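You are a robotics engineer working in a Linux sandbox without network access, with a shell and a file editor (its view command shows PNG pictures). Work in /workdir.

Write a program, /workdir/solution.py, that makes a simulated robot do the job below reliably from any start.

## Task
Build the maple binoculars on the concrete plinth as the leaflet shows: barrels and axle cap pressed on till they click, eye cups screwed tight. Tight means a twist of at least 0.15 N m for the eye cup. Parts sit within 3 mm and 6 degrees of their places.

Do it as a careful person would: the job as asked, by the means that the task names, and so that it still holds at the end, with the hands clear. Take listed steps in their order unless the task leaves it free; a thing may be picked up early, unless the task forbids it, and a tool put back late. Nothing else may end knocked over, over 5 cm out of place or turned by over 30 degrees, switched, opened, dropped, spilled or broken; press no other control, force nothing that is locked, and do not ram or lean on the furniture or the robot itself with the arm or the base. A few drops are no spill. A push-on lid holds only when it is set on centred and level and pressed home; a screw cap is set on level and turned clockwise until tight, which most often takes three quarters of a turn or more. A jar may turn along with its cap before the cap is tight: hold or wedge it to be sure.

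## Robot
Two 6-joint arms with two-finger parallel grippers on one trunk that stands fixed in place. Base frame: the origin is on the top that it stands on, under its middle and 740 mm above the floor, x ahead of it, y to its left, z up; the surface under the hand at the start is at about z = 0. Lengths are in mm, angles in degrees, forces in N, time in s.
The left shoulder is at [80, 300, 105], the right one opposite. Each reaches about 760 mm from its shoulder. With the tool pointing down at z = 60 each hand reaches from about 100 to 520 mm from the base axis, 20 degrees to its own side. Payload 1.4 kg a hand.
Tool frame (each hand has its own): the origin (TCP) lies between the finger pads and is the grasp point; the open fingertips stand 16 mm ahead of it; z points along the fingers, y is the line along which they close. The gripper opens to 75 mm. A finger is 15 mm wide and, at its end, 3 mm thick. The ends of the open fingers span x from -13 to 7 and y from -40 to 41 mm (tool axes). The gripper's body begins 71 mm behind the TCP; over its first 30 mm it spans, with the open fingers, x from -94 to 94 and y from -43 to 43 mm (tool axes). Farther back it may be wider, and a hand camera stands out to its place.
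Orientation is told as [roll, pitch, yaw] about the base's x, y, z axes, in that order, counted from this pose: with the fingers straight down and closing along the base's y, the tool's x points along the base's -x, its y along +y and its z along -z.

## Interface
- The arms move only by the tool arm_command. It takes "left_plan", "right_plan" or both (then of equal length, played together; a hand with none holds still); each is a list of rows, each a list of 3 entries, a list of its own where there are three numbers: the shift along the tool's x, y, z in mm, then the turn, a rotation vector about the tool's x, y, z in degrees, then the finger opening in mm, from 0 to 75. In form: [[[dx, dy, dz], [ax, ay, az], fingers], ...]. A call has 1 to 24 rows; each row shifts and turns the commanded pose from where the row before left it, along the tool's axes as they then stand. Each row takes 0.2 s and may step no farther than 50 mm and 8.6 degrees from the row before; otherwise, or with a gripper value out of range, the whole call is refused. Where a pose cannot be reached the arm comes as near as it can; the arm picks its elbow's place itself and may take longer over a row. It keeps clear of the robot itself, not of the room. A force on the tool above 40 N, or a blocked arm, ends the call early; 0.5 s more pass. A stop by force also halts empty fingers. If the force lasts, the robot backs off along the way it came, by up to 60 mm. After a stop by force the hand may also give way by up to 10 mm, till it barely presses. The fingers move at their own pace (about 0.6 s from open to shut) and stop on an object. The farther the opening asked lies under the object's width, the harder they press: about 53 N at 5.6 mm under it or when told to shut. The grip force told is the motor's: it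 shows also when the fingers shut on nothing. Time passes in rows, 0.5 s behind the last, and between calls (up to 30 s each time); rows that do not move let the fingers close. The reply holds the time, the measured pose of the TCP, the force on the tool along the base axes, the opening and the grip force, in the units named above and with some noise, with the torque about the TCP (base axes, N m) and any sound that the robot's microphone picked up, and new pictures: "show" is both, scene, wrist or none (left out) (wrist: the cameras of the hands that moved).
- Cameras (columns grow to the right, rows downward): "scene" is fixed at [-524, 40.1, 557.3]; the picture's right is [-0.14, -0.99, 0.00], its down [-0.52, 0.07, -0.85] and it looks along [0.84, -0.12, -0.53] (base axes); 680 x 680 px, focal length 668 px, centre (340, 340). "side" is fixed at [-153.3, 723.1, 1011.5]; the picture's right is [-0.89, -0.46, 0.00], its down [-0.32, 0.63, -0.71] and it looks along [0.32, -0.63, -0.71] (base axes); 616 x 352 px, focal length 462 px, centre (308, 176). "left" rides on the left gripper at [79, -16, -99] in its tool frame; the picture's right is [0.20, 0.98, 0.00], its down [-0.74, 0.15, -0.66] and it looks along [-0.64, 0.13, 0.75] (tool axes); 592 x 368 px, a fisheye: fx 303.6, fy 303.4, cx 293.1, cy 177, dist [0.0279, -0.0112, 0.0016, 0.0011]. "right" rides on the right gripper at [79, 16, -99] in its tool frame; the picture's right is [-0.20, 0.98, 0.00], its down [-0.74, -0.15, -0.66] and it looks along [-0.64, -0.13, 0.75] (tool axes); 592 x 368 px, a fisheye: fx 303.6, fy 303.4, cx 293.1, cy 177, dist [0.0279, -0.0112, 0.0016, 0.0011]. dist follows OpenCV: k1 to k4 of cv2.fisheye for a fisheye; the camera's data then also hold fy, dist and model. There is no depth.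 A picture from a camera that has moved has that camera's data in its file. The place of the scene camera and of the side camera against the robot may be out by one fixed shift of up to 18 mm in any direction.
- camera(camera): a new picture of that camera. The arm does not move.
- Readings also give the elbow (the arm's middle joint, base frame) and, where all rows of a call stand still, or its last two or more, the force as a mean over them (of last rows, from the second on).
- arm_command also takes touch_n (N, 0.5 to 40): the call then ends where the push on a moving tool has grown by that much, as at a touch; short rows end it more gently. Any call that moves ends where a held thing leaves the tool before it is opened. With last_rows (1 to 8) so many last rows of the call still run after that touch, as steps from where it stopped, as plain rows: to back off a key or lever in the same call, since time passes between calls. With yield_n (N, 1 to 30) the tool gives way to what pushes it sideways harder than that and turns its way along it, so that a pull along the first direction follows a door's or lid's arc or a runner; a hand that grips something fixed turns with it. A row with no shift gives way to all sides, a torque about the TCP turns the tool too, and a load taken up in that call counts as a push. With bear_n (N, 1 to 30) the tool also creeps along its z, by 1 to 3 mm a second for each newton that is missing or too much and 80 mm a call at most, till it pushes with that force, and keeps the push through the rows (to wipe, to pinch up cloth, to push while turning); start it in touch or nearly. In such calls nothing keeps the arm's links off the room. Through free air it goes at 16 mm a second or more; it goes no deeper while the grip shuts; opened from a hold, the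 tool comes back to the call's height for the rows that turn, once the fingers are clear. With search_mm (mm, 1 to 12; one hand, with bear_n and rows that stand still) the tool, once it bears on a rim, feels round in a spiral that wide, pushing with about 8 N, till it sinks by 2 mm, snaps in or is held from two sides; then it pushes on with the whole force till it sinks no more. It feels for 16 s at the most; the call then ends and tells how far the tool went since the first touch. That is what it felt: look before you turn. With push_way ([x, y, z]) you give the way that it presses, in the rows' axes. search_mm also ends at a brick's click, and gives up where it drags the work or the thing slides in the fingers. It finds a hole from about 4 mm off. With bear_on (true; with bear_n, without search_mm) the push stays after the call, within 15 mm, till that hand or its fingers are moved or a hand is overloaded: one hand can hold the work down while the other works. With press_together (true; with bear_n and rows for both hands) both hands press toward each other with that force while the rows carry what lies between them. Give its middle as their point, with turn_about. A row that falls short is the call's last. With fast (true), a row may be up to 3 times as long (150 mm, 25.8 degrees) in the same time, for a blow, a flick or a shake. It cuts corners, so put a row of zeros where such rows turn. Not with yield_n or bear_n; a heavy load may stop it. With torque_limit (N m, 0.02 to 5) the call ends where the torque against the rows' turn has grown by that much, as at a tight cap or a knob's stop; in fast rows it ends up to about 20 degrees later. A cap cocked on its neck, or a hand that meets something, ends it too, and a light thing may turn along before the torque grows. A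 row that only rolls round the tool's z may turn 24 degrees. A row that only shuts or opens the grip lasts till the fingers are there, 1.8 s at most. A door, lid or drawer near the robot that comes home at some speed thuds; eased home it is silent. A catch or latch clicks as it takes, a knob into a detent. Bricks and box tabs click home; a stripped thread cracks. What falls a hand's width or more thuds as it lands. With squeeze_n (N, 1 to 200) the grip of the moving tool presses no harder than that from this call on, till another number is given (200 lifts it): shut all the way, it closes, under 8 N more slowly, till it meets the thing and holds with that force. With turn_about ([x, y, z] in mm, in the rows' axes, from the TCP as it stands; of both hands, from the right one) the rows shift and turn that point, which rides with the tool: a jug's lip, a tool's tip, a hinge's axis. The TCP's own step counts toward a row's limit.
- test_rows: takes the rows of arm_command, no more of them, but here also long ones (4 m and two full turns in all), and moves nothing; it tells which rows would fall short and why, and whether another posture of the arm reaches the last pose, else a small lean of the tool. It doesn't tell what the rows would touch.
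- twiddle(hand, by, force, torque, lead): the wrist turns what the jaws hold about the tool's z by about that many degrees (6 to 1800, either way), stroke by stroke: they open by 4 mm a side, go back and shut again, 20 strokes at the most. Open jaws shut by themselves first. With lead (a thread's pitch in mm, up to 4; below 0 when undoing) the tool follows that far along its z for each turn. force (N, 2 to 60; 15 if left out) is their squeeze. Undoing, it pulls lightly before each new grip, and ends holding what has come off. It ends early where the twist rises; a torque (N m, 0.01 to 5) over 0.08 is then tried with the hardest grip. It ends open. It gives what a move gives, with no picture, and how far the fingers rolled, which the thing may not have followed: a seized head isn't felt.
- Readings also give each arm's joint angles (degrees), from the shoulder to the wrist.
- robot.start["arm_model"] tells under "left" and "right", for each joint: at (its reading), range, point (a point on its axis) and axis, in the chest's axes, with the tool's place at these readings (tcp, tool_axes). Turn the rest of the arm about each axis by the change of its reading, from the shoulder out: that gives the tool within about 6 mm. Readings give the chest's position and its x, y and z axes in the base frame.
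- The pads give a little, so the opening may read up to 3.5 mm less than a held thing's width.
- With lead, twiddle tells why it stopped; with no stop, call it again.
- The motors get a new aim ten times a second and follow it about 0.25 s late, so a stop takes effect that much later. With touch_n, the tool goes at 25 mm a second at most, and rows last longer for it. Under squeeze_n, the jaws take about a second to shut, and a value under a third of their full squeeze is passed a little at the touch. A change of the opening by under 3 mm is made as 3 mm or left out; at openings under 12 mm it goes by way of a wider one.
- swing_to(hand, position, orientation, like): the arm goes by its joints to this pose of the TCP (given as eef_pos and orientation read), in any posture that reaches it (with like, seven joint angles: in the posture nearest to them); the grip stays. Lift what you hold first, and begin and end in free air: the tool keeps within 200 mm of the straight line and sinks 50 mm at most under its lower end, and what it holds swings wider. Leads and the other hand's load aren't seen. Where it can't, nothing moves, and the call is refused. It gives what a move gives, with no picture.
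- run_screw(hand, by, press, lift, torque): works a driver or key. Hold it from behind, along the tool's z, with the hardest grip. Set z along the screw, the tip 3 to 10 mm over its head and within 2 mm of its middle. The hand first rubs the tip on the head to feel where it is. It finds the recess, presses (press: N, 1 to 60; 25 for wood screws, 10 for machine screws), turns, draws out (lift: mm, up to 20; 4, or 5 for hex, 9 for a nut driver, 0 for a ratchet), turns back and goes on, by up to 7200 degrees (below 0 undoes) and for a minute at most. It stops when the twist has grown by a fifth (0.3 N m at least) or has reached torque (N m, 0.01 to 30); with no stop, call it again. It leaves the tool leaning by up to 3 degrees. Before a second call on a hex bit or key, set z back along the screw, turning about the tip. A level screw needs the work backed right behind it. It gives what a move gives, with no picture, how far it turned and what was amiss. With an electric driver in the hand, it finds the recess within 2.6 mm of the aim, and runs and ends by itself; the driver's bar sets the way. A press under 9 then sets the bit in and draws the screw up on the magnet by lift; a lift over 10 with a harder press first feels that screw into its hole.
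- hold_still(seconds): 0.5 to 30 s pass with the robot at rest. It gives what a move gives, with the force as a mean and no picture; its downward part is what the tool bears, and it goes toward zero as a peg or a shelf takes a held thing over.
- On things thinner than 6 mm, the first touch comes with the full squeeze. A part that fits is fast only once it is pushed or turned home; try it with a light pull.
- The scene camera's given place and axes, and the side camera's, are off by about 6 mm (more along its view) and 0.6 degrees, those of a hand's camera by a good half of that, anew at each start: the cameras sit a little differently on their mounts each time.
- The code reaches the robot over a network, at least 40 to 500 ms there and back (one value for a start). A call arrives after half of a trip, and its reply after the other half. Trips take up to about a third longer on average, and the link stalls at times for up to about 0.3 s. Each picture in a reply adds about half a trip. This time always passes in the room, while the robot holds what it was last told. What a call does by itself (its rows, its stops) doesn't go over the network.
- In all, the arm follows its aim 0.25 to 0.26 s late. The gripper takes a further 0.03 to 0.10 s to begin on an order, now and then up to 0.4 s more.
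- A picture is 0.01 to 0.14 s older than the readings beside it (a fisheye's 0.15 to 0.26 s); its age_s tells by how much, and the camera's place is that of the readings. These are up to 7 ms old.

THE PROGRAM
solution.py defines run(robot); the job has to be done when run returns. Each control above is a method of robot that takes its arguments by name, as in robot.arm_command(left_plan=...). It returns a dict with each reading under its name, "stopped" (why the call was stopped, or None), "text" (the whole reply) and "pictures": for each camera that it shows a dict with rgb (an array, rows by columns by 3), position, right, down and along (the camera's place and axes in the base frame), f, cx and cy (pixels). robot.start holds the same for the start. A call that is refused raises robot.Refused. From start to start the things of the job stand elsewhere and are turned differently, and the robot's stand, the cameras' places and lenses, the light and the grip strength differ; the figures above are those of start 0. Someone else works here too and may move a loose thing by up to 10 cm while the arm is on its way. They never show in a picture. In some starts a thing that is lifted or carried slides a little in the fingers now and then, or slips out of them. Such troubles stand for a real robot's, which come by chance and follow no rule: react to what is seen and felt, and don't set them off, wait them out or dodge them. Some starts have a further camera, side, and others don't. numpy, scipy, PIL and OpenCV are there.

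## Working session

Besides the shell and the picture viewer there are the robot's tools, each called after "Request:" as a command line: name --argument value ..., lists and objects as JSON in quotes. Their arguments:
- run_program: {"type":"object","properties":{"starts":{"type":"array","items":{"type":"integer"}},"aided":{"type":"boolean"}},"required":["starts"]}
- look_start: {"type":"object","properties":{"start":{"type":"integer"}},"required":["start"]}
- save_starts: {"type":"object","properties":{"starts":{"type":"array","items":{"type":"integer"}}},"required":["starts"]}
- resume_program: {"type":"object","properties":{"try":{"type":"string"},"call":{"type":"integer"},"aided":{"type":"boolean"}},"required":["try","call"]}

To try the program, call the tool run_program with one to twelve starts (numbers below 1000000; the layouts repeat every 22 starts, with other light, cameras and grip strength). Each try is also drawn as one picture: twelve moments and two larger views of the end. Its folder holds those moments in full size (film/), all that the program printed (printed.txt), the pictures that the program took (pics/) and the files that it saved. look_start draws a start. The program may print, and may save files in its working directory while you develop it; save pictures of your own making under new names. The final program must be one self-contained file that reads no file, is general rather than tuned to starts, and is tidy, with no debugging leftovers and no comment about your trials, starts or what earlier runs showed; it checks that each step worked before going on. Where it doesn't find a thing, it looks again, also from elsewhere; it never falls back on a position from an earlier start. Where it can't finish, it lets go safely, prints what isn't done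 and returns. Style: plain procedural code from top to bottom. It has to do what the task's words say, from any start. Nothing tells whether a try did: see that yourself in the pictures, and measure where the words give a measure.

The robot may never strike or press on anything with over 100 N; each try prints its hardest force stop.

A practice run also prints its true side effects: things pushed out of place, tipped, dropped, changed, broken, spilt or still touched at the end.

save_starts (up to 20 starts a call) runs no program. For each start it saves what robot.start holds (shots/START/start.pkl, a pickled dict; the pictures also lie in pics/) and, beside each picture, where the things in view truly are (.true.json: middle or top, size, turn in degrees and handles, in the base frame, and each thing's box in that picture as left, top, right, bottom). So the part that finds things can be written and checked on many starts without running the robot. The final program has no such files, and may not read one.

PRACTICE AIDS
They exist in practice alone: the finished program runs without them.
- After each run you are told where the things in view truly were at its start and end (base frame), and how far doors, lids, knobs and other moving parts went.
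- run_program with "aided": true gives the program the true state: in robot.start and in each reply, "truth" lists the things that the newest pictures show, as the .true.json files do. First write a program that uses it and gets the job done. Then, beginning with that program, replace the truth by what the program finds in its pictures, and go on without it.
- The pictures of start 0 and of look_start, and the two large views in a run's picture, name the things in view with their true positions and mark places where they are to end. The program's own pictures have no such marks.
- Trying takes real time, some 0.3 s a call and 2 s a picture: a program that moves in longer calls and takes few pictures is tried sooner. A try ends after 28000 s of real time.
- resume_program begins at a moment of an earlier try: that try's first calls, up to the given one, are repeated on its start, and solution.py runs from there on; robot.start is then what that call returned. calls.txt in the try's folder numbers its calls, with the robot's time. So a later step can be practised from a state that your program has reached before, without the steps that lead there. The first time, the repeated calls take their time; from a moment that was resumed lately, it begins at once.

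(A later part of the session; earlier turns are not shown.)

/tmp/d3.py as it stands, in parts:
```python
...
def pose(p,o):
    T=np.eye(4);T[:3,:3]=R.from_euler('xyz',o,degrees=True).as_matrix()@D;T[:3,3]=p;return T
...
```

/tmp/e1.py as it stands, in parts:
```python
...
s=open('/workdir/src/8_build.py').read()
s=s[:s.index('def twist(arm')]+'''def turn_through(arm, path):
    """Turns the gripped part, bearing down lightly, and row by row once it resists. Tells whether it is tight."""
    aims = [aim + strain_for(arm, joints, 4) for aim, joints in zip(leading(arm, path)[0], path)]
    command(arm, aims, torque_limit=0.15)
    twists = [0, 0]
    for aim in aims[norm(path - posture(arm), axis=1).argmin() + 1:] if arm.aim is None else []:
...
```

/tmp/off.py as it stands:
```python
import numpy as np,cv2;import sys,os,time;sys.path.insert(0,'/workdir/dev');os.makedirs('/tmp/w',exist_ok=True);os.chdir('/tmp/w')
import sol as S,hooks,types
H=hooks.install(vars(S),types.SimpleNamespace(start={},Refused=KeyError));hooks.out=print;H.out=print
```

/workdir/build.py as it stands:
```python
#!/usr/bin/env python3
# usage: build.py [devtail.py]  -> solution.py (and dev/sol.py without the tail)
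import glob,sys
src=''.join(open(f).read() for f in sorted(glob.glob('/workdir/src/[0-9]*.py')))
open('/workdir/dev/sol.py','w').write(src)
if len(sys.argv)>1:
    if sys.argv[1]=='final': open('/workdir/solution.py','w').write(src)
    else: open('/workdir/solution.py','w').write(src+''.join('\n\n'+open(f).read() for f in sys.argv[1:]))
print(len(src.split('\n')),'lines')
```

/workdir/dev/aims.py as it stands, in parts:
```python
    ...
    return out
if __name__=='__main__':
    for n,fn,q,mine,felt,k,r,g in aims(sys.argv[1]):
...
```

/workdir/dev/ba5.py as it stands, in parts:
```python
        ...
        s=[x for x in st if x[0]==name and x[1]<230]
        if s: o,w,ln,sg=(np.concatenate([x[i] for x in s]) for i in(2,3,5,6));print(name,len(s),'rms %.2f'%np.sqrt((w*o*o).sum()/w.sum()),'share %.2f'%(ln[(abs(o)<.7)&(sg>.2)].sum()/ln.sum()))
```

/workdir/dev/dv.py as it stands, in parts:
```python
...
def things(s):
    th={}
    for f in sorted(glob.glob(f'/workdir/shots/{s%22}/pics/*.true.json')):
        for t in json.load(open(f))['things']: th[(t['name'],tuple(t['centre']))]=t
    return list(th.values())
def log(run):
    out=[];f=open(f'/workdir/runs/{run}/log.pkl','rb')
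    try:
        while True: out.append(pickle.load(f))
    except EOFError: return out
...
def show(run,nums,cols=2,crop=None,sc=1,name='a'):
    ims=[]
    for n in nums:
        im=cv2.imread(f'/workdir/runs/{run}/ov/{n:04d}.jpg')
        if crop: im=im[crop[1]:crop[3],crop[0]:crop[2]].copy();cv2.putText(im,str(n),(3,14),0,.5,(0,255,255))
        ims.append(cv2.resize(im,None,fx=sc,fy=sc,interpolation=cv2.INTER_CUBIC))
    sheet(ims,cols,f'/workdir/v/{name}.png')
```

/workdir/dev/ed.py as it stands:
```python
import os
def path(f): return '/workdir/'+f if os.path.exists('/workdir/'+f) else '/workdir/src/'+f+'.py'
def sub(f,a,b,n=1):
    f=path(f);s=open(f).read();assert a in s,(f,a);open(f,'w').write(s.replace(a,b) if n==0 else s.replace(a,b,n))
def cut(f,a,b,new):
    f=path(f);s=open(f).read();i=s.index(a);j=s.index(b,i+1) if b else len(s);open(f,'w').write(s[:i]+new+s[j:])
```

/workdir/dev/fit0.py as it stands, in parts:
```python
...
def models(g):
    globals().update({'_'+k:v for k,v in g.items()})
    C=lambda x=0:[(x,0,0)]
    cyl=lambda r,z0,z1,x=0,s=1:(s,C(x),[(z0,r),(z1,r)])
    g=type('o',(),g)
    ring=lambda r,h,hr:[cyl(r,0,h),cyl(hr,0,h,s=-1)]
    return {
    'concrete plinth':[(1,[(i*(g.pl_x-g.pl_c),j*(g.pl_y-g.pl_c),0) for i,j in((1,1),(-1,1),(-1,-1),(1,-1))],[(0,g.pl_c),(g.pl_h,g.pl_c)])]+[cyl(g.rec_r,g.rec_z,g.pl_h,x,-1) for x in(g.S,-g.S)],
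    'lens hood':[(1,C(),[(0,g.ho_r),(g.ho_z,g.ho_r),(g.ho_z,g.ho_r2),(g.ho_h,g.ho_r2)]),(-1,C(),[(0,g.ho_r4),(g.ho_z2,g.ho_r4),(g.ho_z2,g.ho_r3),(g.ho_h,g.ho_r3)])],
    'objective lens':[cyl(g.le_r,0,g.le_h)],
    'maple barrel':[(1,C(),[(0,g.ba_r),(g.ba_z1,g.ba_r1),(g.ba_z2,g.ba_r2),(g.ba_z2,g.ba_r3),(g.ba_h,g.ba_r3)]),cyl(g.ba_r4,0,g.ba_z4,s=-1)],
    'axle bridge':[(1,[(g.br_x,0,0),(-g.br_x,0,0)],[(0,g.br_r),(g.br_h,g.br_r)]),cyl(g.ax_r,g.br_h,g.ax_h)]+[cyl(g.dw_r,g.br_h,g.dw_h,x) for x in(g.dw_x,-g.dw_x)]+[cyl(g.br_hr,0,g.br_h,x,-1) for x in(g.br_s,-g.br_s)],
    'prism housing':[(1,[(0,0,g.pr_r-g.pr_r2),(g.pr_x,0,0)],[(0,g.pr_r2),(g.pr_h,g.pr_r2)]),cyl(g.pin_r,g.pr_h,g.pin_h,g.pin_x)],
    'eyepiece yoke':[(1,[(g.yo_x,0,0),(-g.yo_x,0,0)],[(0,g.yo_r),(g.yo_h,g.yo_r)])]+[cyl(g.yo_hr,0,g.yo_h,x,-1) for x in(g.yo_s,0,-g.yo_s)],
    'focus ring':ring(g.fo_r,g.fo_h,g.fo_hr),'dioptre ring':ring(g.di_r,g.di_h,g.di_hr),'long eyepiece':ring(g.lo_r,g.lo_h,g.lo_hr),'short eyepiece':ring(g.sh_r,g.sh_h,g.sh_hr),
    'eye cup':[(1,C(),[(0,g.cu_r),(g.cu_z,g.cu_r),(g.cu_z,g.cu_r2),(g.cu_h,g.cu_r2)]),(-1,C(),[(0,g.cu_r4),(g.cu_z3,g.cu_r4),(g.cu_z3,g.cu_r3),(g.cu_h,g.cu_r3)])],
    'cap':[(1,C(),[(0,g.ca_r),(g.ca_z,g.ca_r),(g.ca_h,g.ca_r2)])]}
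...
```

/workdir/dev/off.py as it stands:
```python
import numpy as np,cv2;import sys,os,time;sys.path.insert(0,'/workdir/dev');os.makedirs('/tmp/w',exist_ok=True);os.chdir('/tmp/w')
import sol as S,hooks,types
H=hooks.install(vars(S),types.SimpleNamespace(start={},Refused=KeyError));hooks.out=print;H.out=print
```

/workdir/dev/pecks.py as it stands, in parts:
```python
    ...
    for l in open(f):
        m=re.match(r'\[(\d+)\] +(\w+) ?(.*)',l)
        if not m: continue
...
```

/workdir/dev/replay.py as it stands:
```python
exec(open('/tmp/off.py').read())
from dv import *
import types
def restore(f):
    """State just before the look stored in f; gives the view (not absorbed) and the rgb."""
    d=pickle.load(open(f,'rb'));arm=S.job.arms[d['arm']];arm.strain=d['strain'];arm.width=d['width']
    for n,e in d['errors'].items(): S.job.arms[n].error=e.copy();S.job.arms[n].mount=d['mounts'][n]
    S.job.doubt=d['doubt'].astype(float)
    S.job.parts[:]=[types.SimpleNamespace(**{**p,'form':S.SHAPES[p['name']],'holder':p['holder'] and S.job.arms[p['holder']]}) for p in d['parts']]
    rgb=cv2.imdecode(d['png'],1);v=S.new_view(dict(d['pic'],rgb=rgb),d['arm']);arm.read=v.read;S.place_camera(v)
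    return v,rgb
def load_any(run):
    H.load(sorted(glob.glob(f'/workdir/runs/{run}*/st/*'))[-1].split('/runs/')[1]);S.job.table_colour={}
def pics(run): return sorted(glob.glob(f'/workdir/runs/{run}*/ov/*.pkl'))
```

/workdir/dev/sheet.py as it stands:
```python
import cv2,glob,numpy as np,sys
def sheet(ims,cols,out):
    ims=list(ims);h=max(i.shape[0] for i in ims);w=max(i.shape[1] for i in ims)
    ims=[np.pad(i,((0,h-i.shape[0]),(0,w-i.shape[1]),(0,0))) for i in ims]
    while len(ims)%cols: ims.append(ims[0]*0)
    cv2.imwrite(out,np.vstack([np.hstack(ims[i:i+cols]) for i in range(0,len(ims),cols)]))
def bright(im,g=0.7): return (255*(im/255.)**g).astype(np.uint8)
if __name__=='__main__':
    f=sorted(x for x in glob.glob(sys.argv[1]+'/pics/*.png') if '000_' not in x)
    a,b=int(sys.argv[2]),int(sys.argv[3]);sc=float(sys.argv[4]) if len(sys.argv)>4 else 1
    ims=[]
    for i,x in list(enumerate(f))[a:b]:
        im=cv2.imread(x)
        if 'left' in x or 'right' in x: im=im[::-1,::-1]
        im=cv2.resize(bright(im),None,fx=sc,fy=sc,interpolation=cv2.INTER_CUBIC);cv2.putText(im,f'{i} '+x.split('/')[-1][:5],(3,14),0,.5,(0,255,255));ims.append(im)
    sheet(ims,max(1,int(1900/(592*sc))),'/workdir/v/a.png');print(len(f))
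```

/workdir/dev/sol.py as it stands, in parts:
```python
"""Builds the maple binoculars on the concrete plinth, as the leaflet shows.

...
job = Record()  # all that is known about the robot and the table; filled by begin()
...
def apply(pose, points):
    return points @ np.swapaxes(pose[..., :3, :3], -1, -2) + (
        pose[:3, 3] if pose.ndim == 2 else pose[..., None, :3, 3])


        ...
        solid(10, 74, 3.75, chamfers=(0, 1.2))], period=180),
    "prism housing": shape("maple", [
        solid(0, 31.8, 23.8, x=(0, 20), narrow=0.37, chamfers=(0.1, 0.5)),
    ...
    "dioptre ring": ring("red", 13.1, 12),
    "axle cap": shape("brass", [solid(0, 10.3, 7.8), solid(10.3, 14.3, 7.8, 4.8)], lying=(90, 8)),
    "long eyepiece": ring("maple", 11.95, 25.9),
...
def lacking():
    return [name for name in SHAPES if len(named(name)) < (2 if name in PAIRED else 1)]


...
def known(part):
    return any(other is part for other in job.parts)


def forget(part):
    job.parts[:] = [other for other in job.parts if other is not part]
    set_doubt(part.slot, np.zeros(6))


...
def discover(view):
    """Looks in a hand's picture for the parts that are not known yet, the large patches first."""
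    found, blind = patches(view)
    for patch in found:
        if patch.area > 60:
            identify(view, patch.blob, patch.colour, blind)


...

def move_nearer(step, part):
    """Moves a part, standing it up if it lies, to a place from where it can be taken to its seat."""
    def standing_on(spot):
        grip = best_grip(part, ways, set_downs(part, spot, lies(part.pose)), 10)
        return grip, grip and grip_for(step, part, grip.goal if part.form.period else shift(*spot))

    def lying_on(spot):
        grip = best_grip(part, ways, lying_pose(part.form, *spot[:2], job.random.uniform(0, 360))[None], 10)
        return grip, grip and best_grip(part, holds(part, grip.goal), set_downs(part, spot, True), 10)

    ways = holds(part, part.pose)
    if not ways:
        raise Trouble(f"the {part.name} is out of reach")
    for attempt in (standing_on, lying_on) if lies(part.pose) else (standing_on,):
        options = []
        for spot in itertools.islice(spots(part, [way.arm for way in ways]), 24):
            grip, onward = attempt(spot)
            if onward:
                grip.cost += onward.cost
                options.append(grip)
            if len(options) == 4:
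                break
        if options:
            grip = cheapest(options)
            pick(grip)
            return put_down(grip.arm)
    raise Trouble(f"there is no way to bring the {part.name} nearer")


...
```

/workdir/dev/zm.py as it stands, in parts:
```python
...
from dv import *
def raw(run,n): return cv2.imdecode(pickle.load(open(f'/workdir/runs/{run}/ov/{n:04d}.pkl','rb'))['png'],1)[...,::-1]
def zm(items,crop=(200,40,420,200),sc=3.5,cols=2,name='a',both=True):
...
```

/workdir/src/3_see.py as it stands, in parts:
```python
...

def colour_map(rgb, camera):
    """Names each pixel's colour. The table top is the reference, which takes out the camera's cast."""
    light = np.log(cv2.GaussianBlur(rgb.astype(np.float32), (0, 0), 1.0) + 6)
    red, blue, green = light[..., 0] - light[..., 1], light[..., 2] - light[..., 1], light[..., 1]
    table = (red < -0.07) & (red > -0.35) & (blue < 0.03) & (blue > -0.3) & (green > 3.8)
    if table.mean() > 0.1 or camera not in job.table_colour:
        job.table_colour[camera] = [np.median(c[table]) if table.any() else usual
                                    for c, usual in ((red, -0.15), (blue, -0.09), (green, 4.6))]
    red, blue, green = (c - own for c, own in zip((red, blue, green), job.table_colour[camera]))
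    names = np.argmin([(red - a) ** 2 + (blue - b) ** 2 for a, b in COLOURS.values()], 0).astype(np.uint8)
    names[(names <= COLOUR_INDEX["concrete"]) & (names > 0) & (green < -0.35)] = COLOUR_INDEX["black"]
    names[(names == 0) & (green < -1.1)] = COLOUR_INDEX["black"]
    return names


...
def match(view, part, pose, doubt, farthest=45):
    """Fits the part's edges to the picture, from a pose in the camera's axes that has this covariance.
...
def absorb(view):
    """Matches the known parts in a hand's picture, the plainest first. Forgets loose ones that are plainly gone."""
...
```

View /workdir/v/a.png

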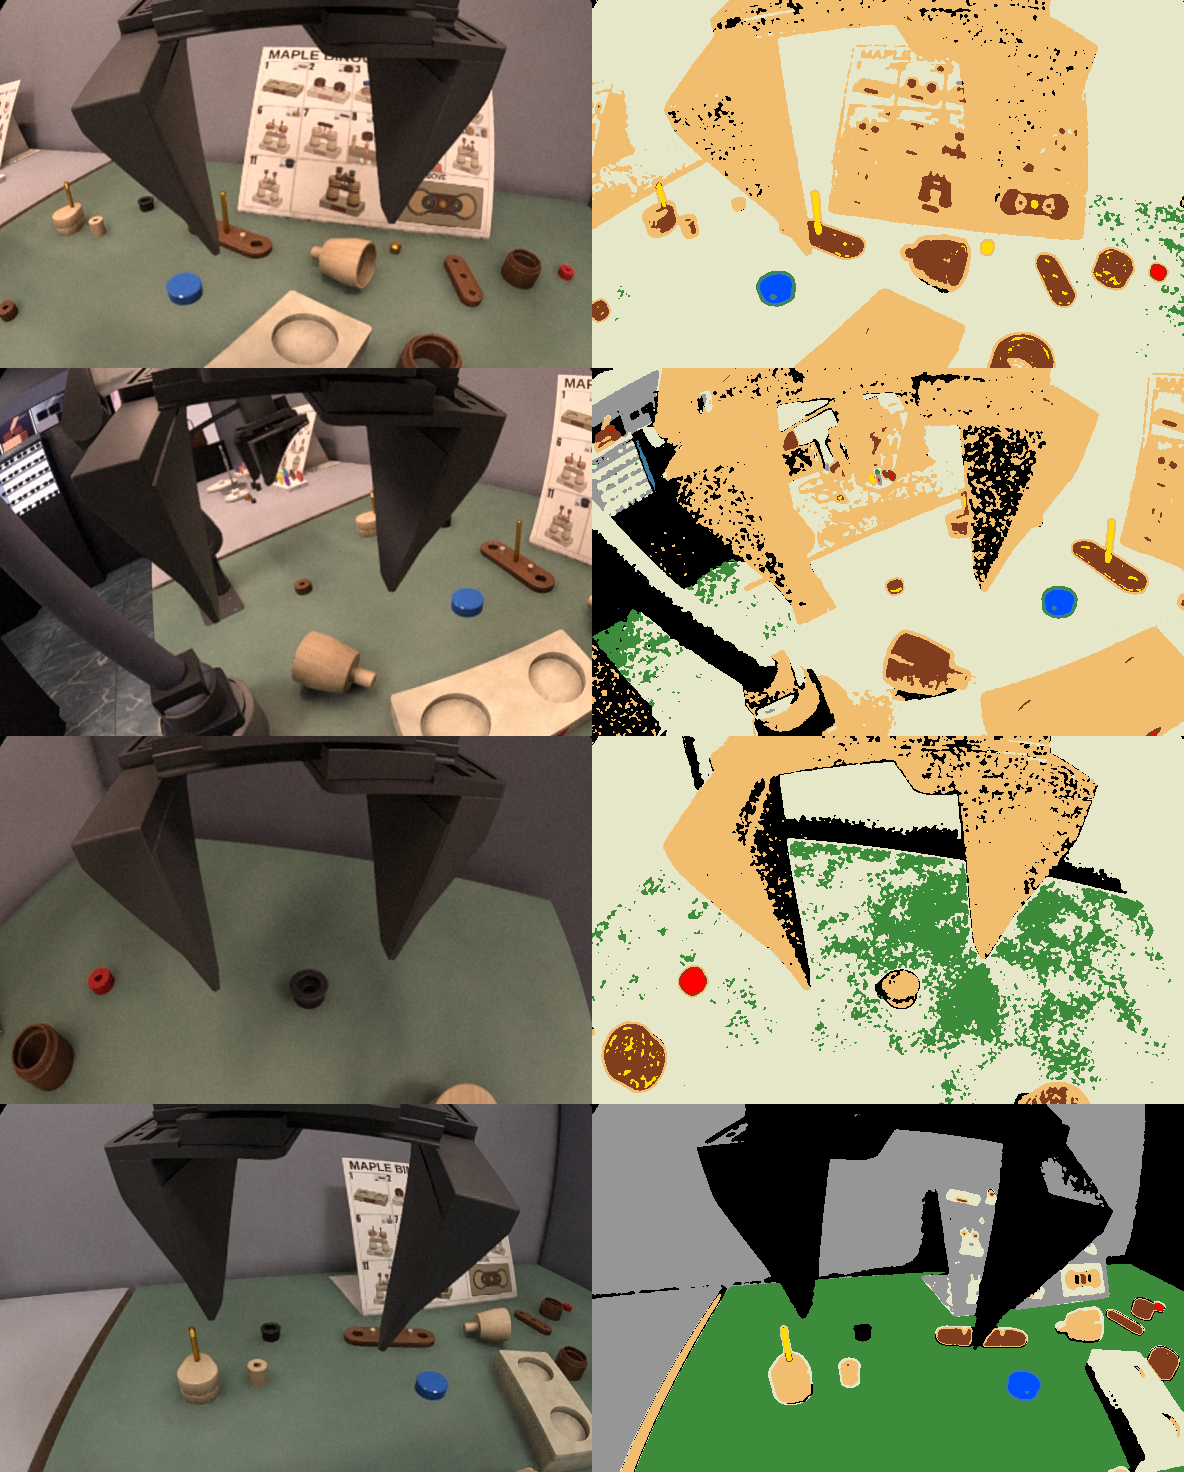

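```bash
cd /workdir; cat /tmp/c3.py; ls -d runs/*/ov | wc -l; for r in runs/0[23]*; do n=$(ls $r/ov/*.pkl 2>/dev/null | head -1); [ -n "$n" ] && echo -n "$(basename $r):$(basename $n .pkl) "; done; ls runs/033_start38 runs/033_start38/pics | head -30
```

```text
exec(open('/workdir/dev/replay.py').read())
# replay the survey's mapping offline with the new models
for run in ('027_start11',):
    load_any(run);views=[]
    for f in pics(run)[:18]:
        if int(f[-8:-4])>40: break
        views.append(restore(f)[0])
    S.job.surveyed=False
    for p in list(S.job.parts): S.forget(p)
    S.job.doubt*=2
    for v in views+views: S.absorb(v);S.discover(v)
    th=things(int(run.split('start')[1]));bad=[]
    for p in S.job.parts:
        c=S.apply(p.pose,p.form.middle);t=min(th,key=lambda t:S.norm(c[:2]-t['centre'][:2]));e=S.norm(c[:2]-t['centre'][:2])
        if e>6 or t['name'].split()[-1]!=p.name.split()[-1]: bad.append((p.name,t['name'],round(e)))
    print(run,len(views),len(S.job.parts),S.lacking(),bad,'label %.1f'%S.label_sign(views))
    if '11' in run[4:]: H.parts();print([a.error[:12] for a in S.job.arms.values()])
45
020_start9:0077 021_start3:0006 021_start9:0006 022_start3:0120 023_start1:0006 023_start3:0006 023_start5:0006 023_start9:0006 025_start1:0006 025_start3:0006 025_start5:0006 025_start9:0006 026_start1:0308 027_start11:0006 027_start14:0007 027_start5:0006 028_start1:0006 028_start14:0007 028_start18:0006 028_start21:0007 028_start8:0007 028_start9:0006 030_start1:0425 031_start1:0641 032_start1:0642 033_start22:0006 033_start25:0006 033_start29:0006 033_start30:0007 033_start31:0006 033_start32:0007 033_start33:0006 033_start35:0006 033_start36:0007 033_start37:0006 033_start38:0006 033_start39:0006 runs/033_start38:
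calls.txt
film
film.png
log.pkl
log.txt
ov
pics
printed.txt
solution.py
st

runs/033_start38/pics:
000_left.json
000_left.png
000_right.json
000_right.png
000_scene.json
000_scene.png
000_side.json
000_side.png
008_right.json
008_right.png
010_right.json
010_right.png
013_right.json
013_right.png
017_right.json
017_right.png
020_right.json
```

Request:
save_starts --starts '[100,101,102,103,104,105,106,107,108,109,110,111,112,113,114,115,116,117,118,38]'

```text
shots/100: start.pkl, pics/000_scene.true.json, pics/000_right.true.json, pics/000_left.true.json, pics/000_side.true.json
shots/101: start.pkl, pics/000_scene.true.json, pics/000_right.true.json, pics/000_left.true.json, pics/000_side.true.json
shots/102: start.pkl, pics/000_scene.true.json, pics/000_right.true.json, pics/000_left.true.json, pics/000_side.true.json
shots/103: start.pkl, pics/000_scene.true.json, pics/000_right.true.json, pics/000_left.true.json, pics/000_side.true.json
shots/104: start.pkl, pics/000_scene.true.json, pics/000_right.true.json, pics/000_left.true.json, pics/000_side.true.json
shots/105: start.pkl, pics/000_scene.true.json, pics/000_right.true.json, pics/000_left.true.json, pics/000_side.true.json
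shots/106: start.pkl, pics/000_scene.true.json, pics/000_right.true.json, pics/000_left.true.json, pics/000_side.true.json
shots/107: start.pkl, pics/000_scene.true.json, pics/000_right.true.json, pics/000_left.true.json, pics/000_side.true.json
shots/108: start.pkl, pics/000_scene.true.json, pics/000_right.true.json, pics/000_left.true.json, pics/000_side.true.json
shots/109: start.pkl, pics/000_scene.true.json, pics/000_right.true.json, pics/000_left.true.json, pics/000_side.true.json
shots/110: start.pkl, pics/000_scene.true.json, pics/000_right.true.json, pics/000_left.true.json, pics/000_side.true.json
shots/111: start.pkl, pics/000_scene.true.json, pics/000_right.true.json, pics/000_left.true.json, pics/000_side.true.json
shots/112: start.pkl, pics/000_scene.true.json, pics/000_right.true.json, pics/000_left.true.json, pics/000_side.true.json
shots/113: start.pkl, pics/000_scene.true.json, pics/000_right.true.json, pics/000_left.true.json, pics/000_side.true.json
shots/114: start.pkl, pics/000_scene.true.json, pics/000_right.true.json, pics/000_left.true.json, pics/000_side.true.json
shots/115: start.pkl, pics/000_scene.true.json, pics/000_right.true.json, pics/000_left.true.json, pics/000_side.true.json
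shots/116: start.pkl, pics/000_scene.true.json, pics/000_right.true.json, pics/000_left.true.json, pics/000_side.true.json
shots/117: start.pkl, pics/000_scene.true.json, pics/000_right.true.json, pics/000_left.true.json, pics/000_side.true.json
shots/118: start.pkl, pics/000_scene.true.json, pics/000_right.true.json, pics/000_left.true.json, pics/000_side.true.json
shots/38: start.pkl, pics/000_scene.true.json, pics/000_right.true.json, pics/000_left.true.json, pics/000_side.true.json
```

```bash
cd /workdir; cat > /tmp/col.py <<'E'
import sys;sys.path.insert(0,'/workdir/dev')
from dv import *
import os
def est(rgb):
    light=np.log(cv2.GaussianBlur(rgb.astype(np.float32),(0,0),1.0)+6)
    tones=np.dstack([light[...,0]-light[...,1],light[...,2]-light[...,1],light[...,1]])
    t=cv2.medianBlur(tones,5)
    lit=t[...,2]>3.8
    tint=t[...,0]+t[...,1]/2
    table=lit&(tint<np.percentile(tint[lit],8))
    for _ in range(3):
        own=np.median(tones[table],0);table=lit&(np.linalg.norm(tones[...,:2]-own[:2],axis=-1)<0.08)
    return own,table
rows=[];ims=[]
for d in sorted(glob.glob('shots/*'),key=lambda s:int(s.split('/')[1]))+sorted(glob.glob('runs/033_*')):
    for cam in('left','right','scene','side'):
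        f=f'{d}/pics/000_{cam}.png'
        if not os.path.exists(f): continue
        rgb=cv2.imread(f)[...,::-1];own,t=est(rgb);rows.append((d,cam,own,t.mean()))
for cam in('left','right','scene','side'):
    R=np.array([np.r_[o,m] for d,c,o,m in rows if c==cam]);print(cam,len(R),'mean',R.mean(0),'sd',R.std(0),'min',R.min(0),'max',R.max(0))
rows.sort(key=lambda r:-r[2][0]);pick=rows[:4]+rows[-2:]+sorted(rows,key=lambda r:r[3])[:3]+sorted(rows,key=lambda r:r[2][1])[:1]+sorted(rows,key=lambda r:-r[2][1])[:2]
for d,cam,o,m in pick:
    im=cv2.imread(f'{d}/pics/000_{cam}.png');own,t=est(im[...,::-1]);k=im.copy();k[t]=(0,255,0);im=np.hstack([cv2.resize(x,(296,184),interpolation=cv2.INTER_AREA) for x in(im,k)]);cv2.putText(im,f'{d} {cam} {o}',(3,14),0,.45,(0,255,255));ims.append(im)
sheet(ims,2,'v/a.png')
E
python3 /tmp/col.py
```

```text
left 54 mean [-0.14 -0.11  4.56  0.37] sd [0.03 0.04 0.11 0.11] min [-0.2  -0.2   4.36  0.08] max [-0.06 -0.03  4.89  0.51]
right 54 mean [-0.15 -0.1   4.62  0.47] sd [0.05 0.04 0.11 0.06] min [-0.25 -0.2   4.41  0.33] max [ 0.01 -0.02  4.96  0.58]
scene 54 mean [-0.15 -0.1   4.76  0.3 ] sd [0.03 0.03 0.13 0.07] min [-0.22 -0.19  4.49  0.16] max [-0.08 -0.03  5.13  0.5 ]
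side 54 mean [-0.14 -0.1   4.66  0.24] sd [0.03 0.04 0.11 0.07] min [-0.23 -0.19  4.47  0.09] max [-0.07 -0.01  4.89  0.36]
```

View /workdir/v/a.png

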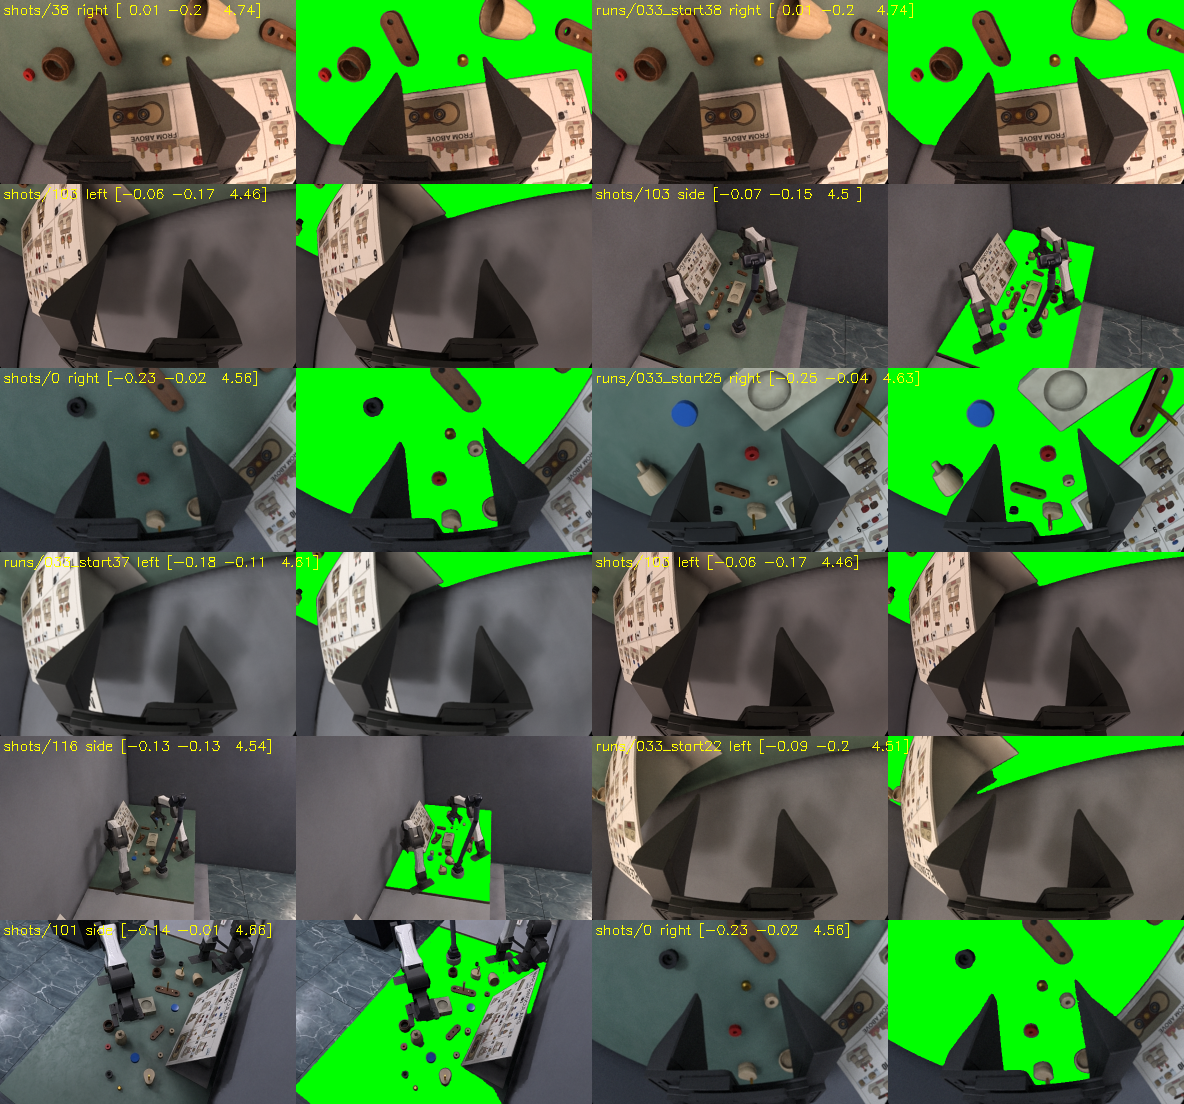

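```bash
cd /workdir; python3 - <<'E'
import sys;sys.path.insert(0,'dev')
from ed import *
cut('3_see','def colour_map(rgb, camera):','    names = np.argmin','''def table_tone(tones, camera):
    """The table top as this camera shows it: the greenest large area, unless a greener one has been seen before."""
    greenness = np.array([-1, -0.75, 0])
    lit, smooth = tones[..., 2] > 3.8, cv2.medianBlur(tones, 5) @ greenness
    table = lit & (smooth >= np.percentile(smooth[lit], 92))
    for _ in range(3):
        own = np.median(tones[table], 0)
        table = lit & (norm(tones[..., :2] - own[:2], axis=-1) < 0.08) if table.any() else lit
    before = job.table_colour.setdefault(camera, own)
    if table.mean() > 0.1 and (own - before) @ greenness > -0.06:
        job.table_colour[camera] = own
    return job.table_colour[camera]


def colour_map(rgb, camera):
    """Names each pixel's colour. The table top is the reference, which takes out the camera's cast."""
    light = np.log(cv2.GaussianBlur(rgb.astype(np.float32), (0, 0), 1.0) + 6)
    tones = np.dstack([light[..., 0] - light[..., 1], light[..., 2] - light[..., 1], light[..., 1]])
    red, blue, green = np.moveaxis(tones - table_tone(tones, camera), -1, 0)
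''')
sub('3_see','''        table = lit & (norm(tones[..., :2] - own[:2], axis=-1) < 0.08) if table.any() else lit
''','''        off = norm(tones[..., :2] - own[:2], axis=-1)
        table = lit & (off < off[lit].min() + 0.08)
''')
E
./build.py
cat > dev/sv.py <<'E'
# offline replay of the recorded surveys
exec(open('/workdir/dev/replay.py').read())
import re
TN={'barrel':'maple barrel','lens':'objective lens','bridge':'axle bridge','yoke':'eyepiece yoke','plinth':'concrete plinth'}
def alltruth(run):
    s=int(run.split('start')[1]);th=list(things(s))
    return th
def check(run,p):
    c=S.apply(p.pose,p.form.middle);th=alltruth(run);t=min(th,key=lambda t:S.norm(c[:2]-t['centre'][:2]));e=S.norm(c[:2]-t['centre'][:2])
    if e>35: return None if p.name in('eye cup','axle cap') else 'nothing there'
    if t['name']!=TN.get(p.name,p.name): return 'is '+t['name']
    if p.name=='prism housing':
        return None
def survey_looks(run):
    out=[];k=None
    for l in open(f'/workdir/runs/{run}/log.txt'):
        m=re.match(r'\[(\d+)\] +(\w+)',l)
        if not m: continue
        if m[2]=='search': k=len(out)
        if m[2]=='look': out.append(int(m[1]))
        if m[2] in('survey','pick','PRINT','move_nearer'): break
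    return out[:k],out[k:]
V=os.environ.get('V')
add=S.use_fit
def replay(run):
    load_any(run);first,later=survey_looks(run);files=lambda L:[f'/workdir/runs/{run}/ov/{n:04d}.pkl' for n in L]
    leaf=S.job.leaflet
    for cam in('left','right'): S.colour_map(cv2.imread(f'/workdir/runs/{run}/pics/000_{cam}.png')[...,::-1],cam)
    vl=[restore(f)[0] for f in files(later)];vs=[restore(f)[0] for f in files(first)[::-1]][::-1]
    S.job.surveyed=False;S.job.leaflet=[];S.job.dropped=set()
    ident=S.identify;cur=[0]
    def identify(view,*a,**k):
        before=list(S.job.parts);ident(view,*a,**k)
        for p in S.job.parts:
            if all(p is not q for q in before) and (V or check(run,p)): print('   view',cur[0],'new',p.name,p.pose[:2,3].round(),check(run,p) or '','share %.2f'%view.seen[p.number].share,'len %.0f'%view.seen[p.number].length,'dist %.0f'%S.norm(view.seen[p.number].pose[:3,3]))
        for q in before:
            if not S.known(q): print('   view',cur[0],'dropped',q.name,check(run,q) or 'RIGHT')
    S.identify=identify
    def see(v,n): cur[0]=n;S.absorb(v);S.discover(v)
    for arm in S.job.arms.values():
        for v,n in zip(vs,first):
            if v.arm is arm: see(v,n)
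        for p in list(S.job.parts): S.forget(p)
    if V: print('  -- joint map')
    S.job.doubt*=2
    for v,n in zip(vs+vs,first+first): see(v,n)
    S.job.surveyed=True;S.job.leaflet=leaf;l0=S.lacking();k=0
    for v,n in zip(vl,later):
        if S.lacking(): see(v,n);k+=1
    S.identify=ident
    print(run,'lacking',l0,'-> after',k,'of',len(later),S.lacking(),'BAD:',[(p.name,check(run,p)) for p in S.job.parts if check(run,p)],flush=True)
if __name__=='__main__':
    for run in sys.argv[1:]: replay(run)
E
time python3 dev/sv.py 033_start22 033_start36 033_start38 033_start30
```

```text
2342 lines
   view 8 new short eyepiece [ 84. -68.] is long eyepiece share 0.81 len 53 dist 300
   view 18 new prism housing [ 222. -153.] nothing there share 0.67 len 48 dist 486
   view 18 new yoke [ 414. -254.] nothing there share 0.83 len 120 dist 637
   view 8 new short eyepiece [ 81. -70.] is long eyepiece share 0.86 len 53 dist 300
033_start22 lacking ['lens hood', 'barrel', 'focus ring', 'dioptre ring', 'axle cap', 'long eyepiece', 'eye cup'] -> after 25 of 25 ['lens', 'focus ring', 'long eyepiece', 'eye cup'] BAD: [('short eyepiece', 'is long eyepiece')]
   view 11 new yoke [ 187. -322.] is lens hood share 0.68 len 59 dist 343
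   view 11 new yoke [ 184. -323.] is lens hood share 0.68 len 59 dist 343
033_start36 lacking ['lens hood', 'axle cap', 'short eyepiece'] -> after 25 of 25 ['lens hood'] BAD: [('yoke', 'is lens hood')]
   view 18 new yoke [433. -45.] is axle bridge share 0.61 len 77 dist 484
033_start38 lacking ['lens', 'axle cap'] -> after 14 of 25 [] BAD: []
033_start30 lacking ['dioptre ring', 'axle cap'] -> after 2 of 2 [] BAD: []
real	0m25.087s
user	0m24.898s
sys	0m0.470s
```

```bash
cd /workdir; V=1 python3 dev/sv.py 033_start22 | cut -c1-150;  python3 - <<'E'
import sys;sys.path.insert(0,'dev')
from dv import *
show('033_start22',[8,18,20,22],2,sc=.8)
E
```

```text
   view 6 new plinth [216. -64.]  share 0.89 len 695 dist 312
   view 6 new bridge [321. -17.]  share 0.94 len 451 dist 387
   view 6 new lens hood [ 274. -317.]  share 0.89 len 417 dist 333
   view 6 new yoke [ 372. -252.]  share 0.99 len 234 dist 381
   view 6 new prism housing [109. 101.]  share 0.87 len 53 dist 393
   view 6 new lens [ 224. -431.]  share 1.00 len 70 dist 367
   view 6 new barrel [ 658. -216.]  share 0.76 len 78 dist 608
   view 6 new eye cup [ 364. -384.]  share 0.94 len 118 dist 415
   view 6 new lens [186. 234.]  share 1.00 len 40 dist 510
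   view 8 new short eyepiece [ 84. -68.] is long eyepiece share 0.81 len 53 dist 300
   view 10 new prism housing [ 711. -334.]  share 0.67 len 44 dist 715
   view 18 new plinth [252. -47.]  share 0.58 len 314 dist 415
   view 18 new prism housing [ 222. -153.] nothing there share 0.67 len 48 dist 486
   view 18 new yoke [ 414. -254.] nothing there share 0.83 len 120 dist 637
  -- joint map
   view 6 new plinth [213. -67.]  share 0.92 len 695 dist 312
   view 6 new bridge [318. -22.]  share 0.97 len 448 dist 386
   view 6 new lens hood [ 267. -320.]  share 0.89 len 417 dist 332
   view 6 new yoke [ 365. -256.]  share 0.99 len 234 dist 380
   view 6 new lens [ 218. -433.]  share 1.00 len 70 dist 367
   view 6 new barrel [ 653. -220.]  share 0.75 len 80 dist 608
   view 6 new eye cup [ 357. -386.]  share 0.94 len 118 dist 414
   view 6 new lens [182. 230.]  share 1.00 len 40 dist 508
   view 8 new prism housing [103.  98.]  share 0.84 len 199 dist 409
   view 8 new short eyepiece [ 81. -70.] is long eyepiece share 0.86 len 53 dist 300
   view 10 new prism housing [ 710. -335.]  share 0.71 len 42 dist 715
   view 31 new dioptre ring [ 540. -327.]  share 1.00 len 133 dist 272
   view 31 new axle cap [ 443. -283.]  share 0.97 len 89 dist 229
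   view 46 new prism housing [ 699. -336.]  share 0.68 len 125 dist 377
   view 49 new barrel [ 201. -201.]  share 0.75 len 253 dist 191
   view 49 new bridge [318. -21.]  share 0.97 len 561 dist 330
   view 49 new lens hood [  50. -141.]  share 0.95 len 304 dist 297
   view 49 new prism housing [ 97. 111.]  share 0.71 len 98 dist 441
033_start22 lacking ['lens hood', 'barrel', 'focus ring', 'dioptre ring', 'axle cap', 'long eyepiece', 'eye cup'] -> after 25 of 25 ['lens', 'focus ri
```

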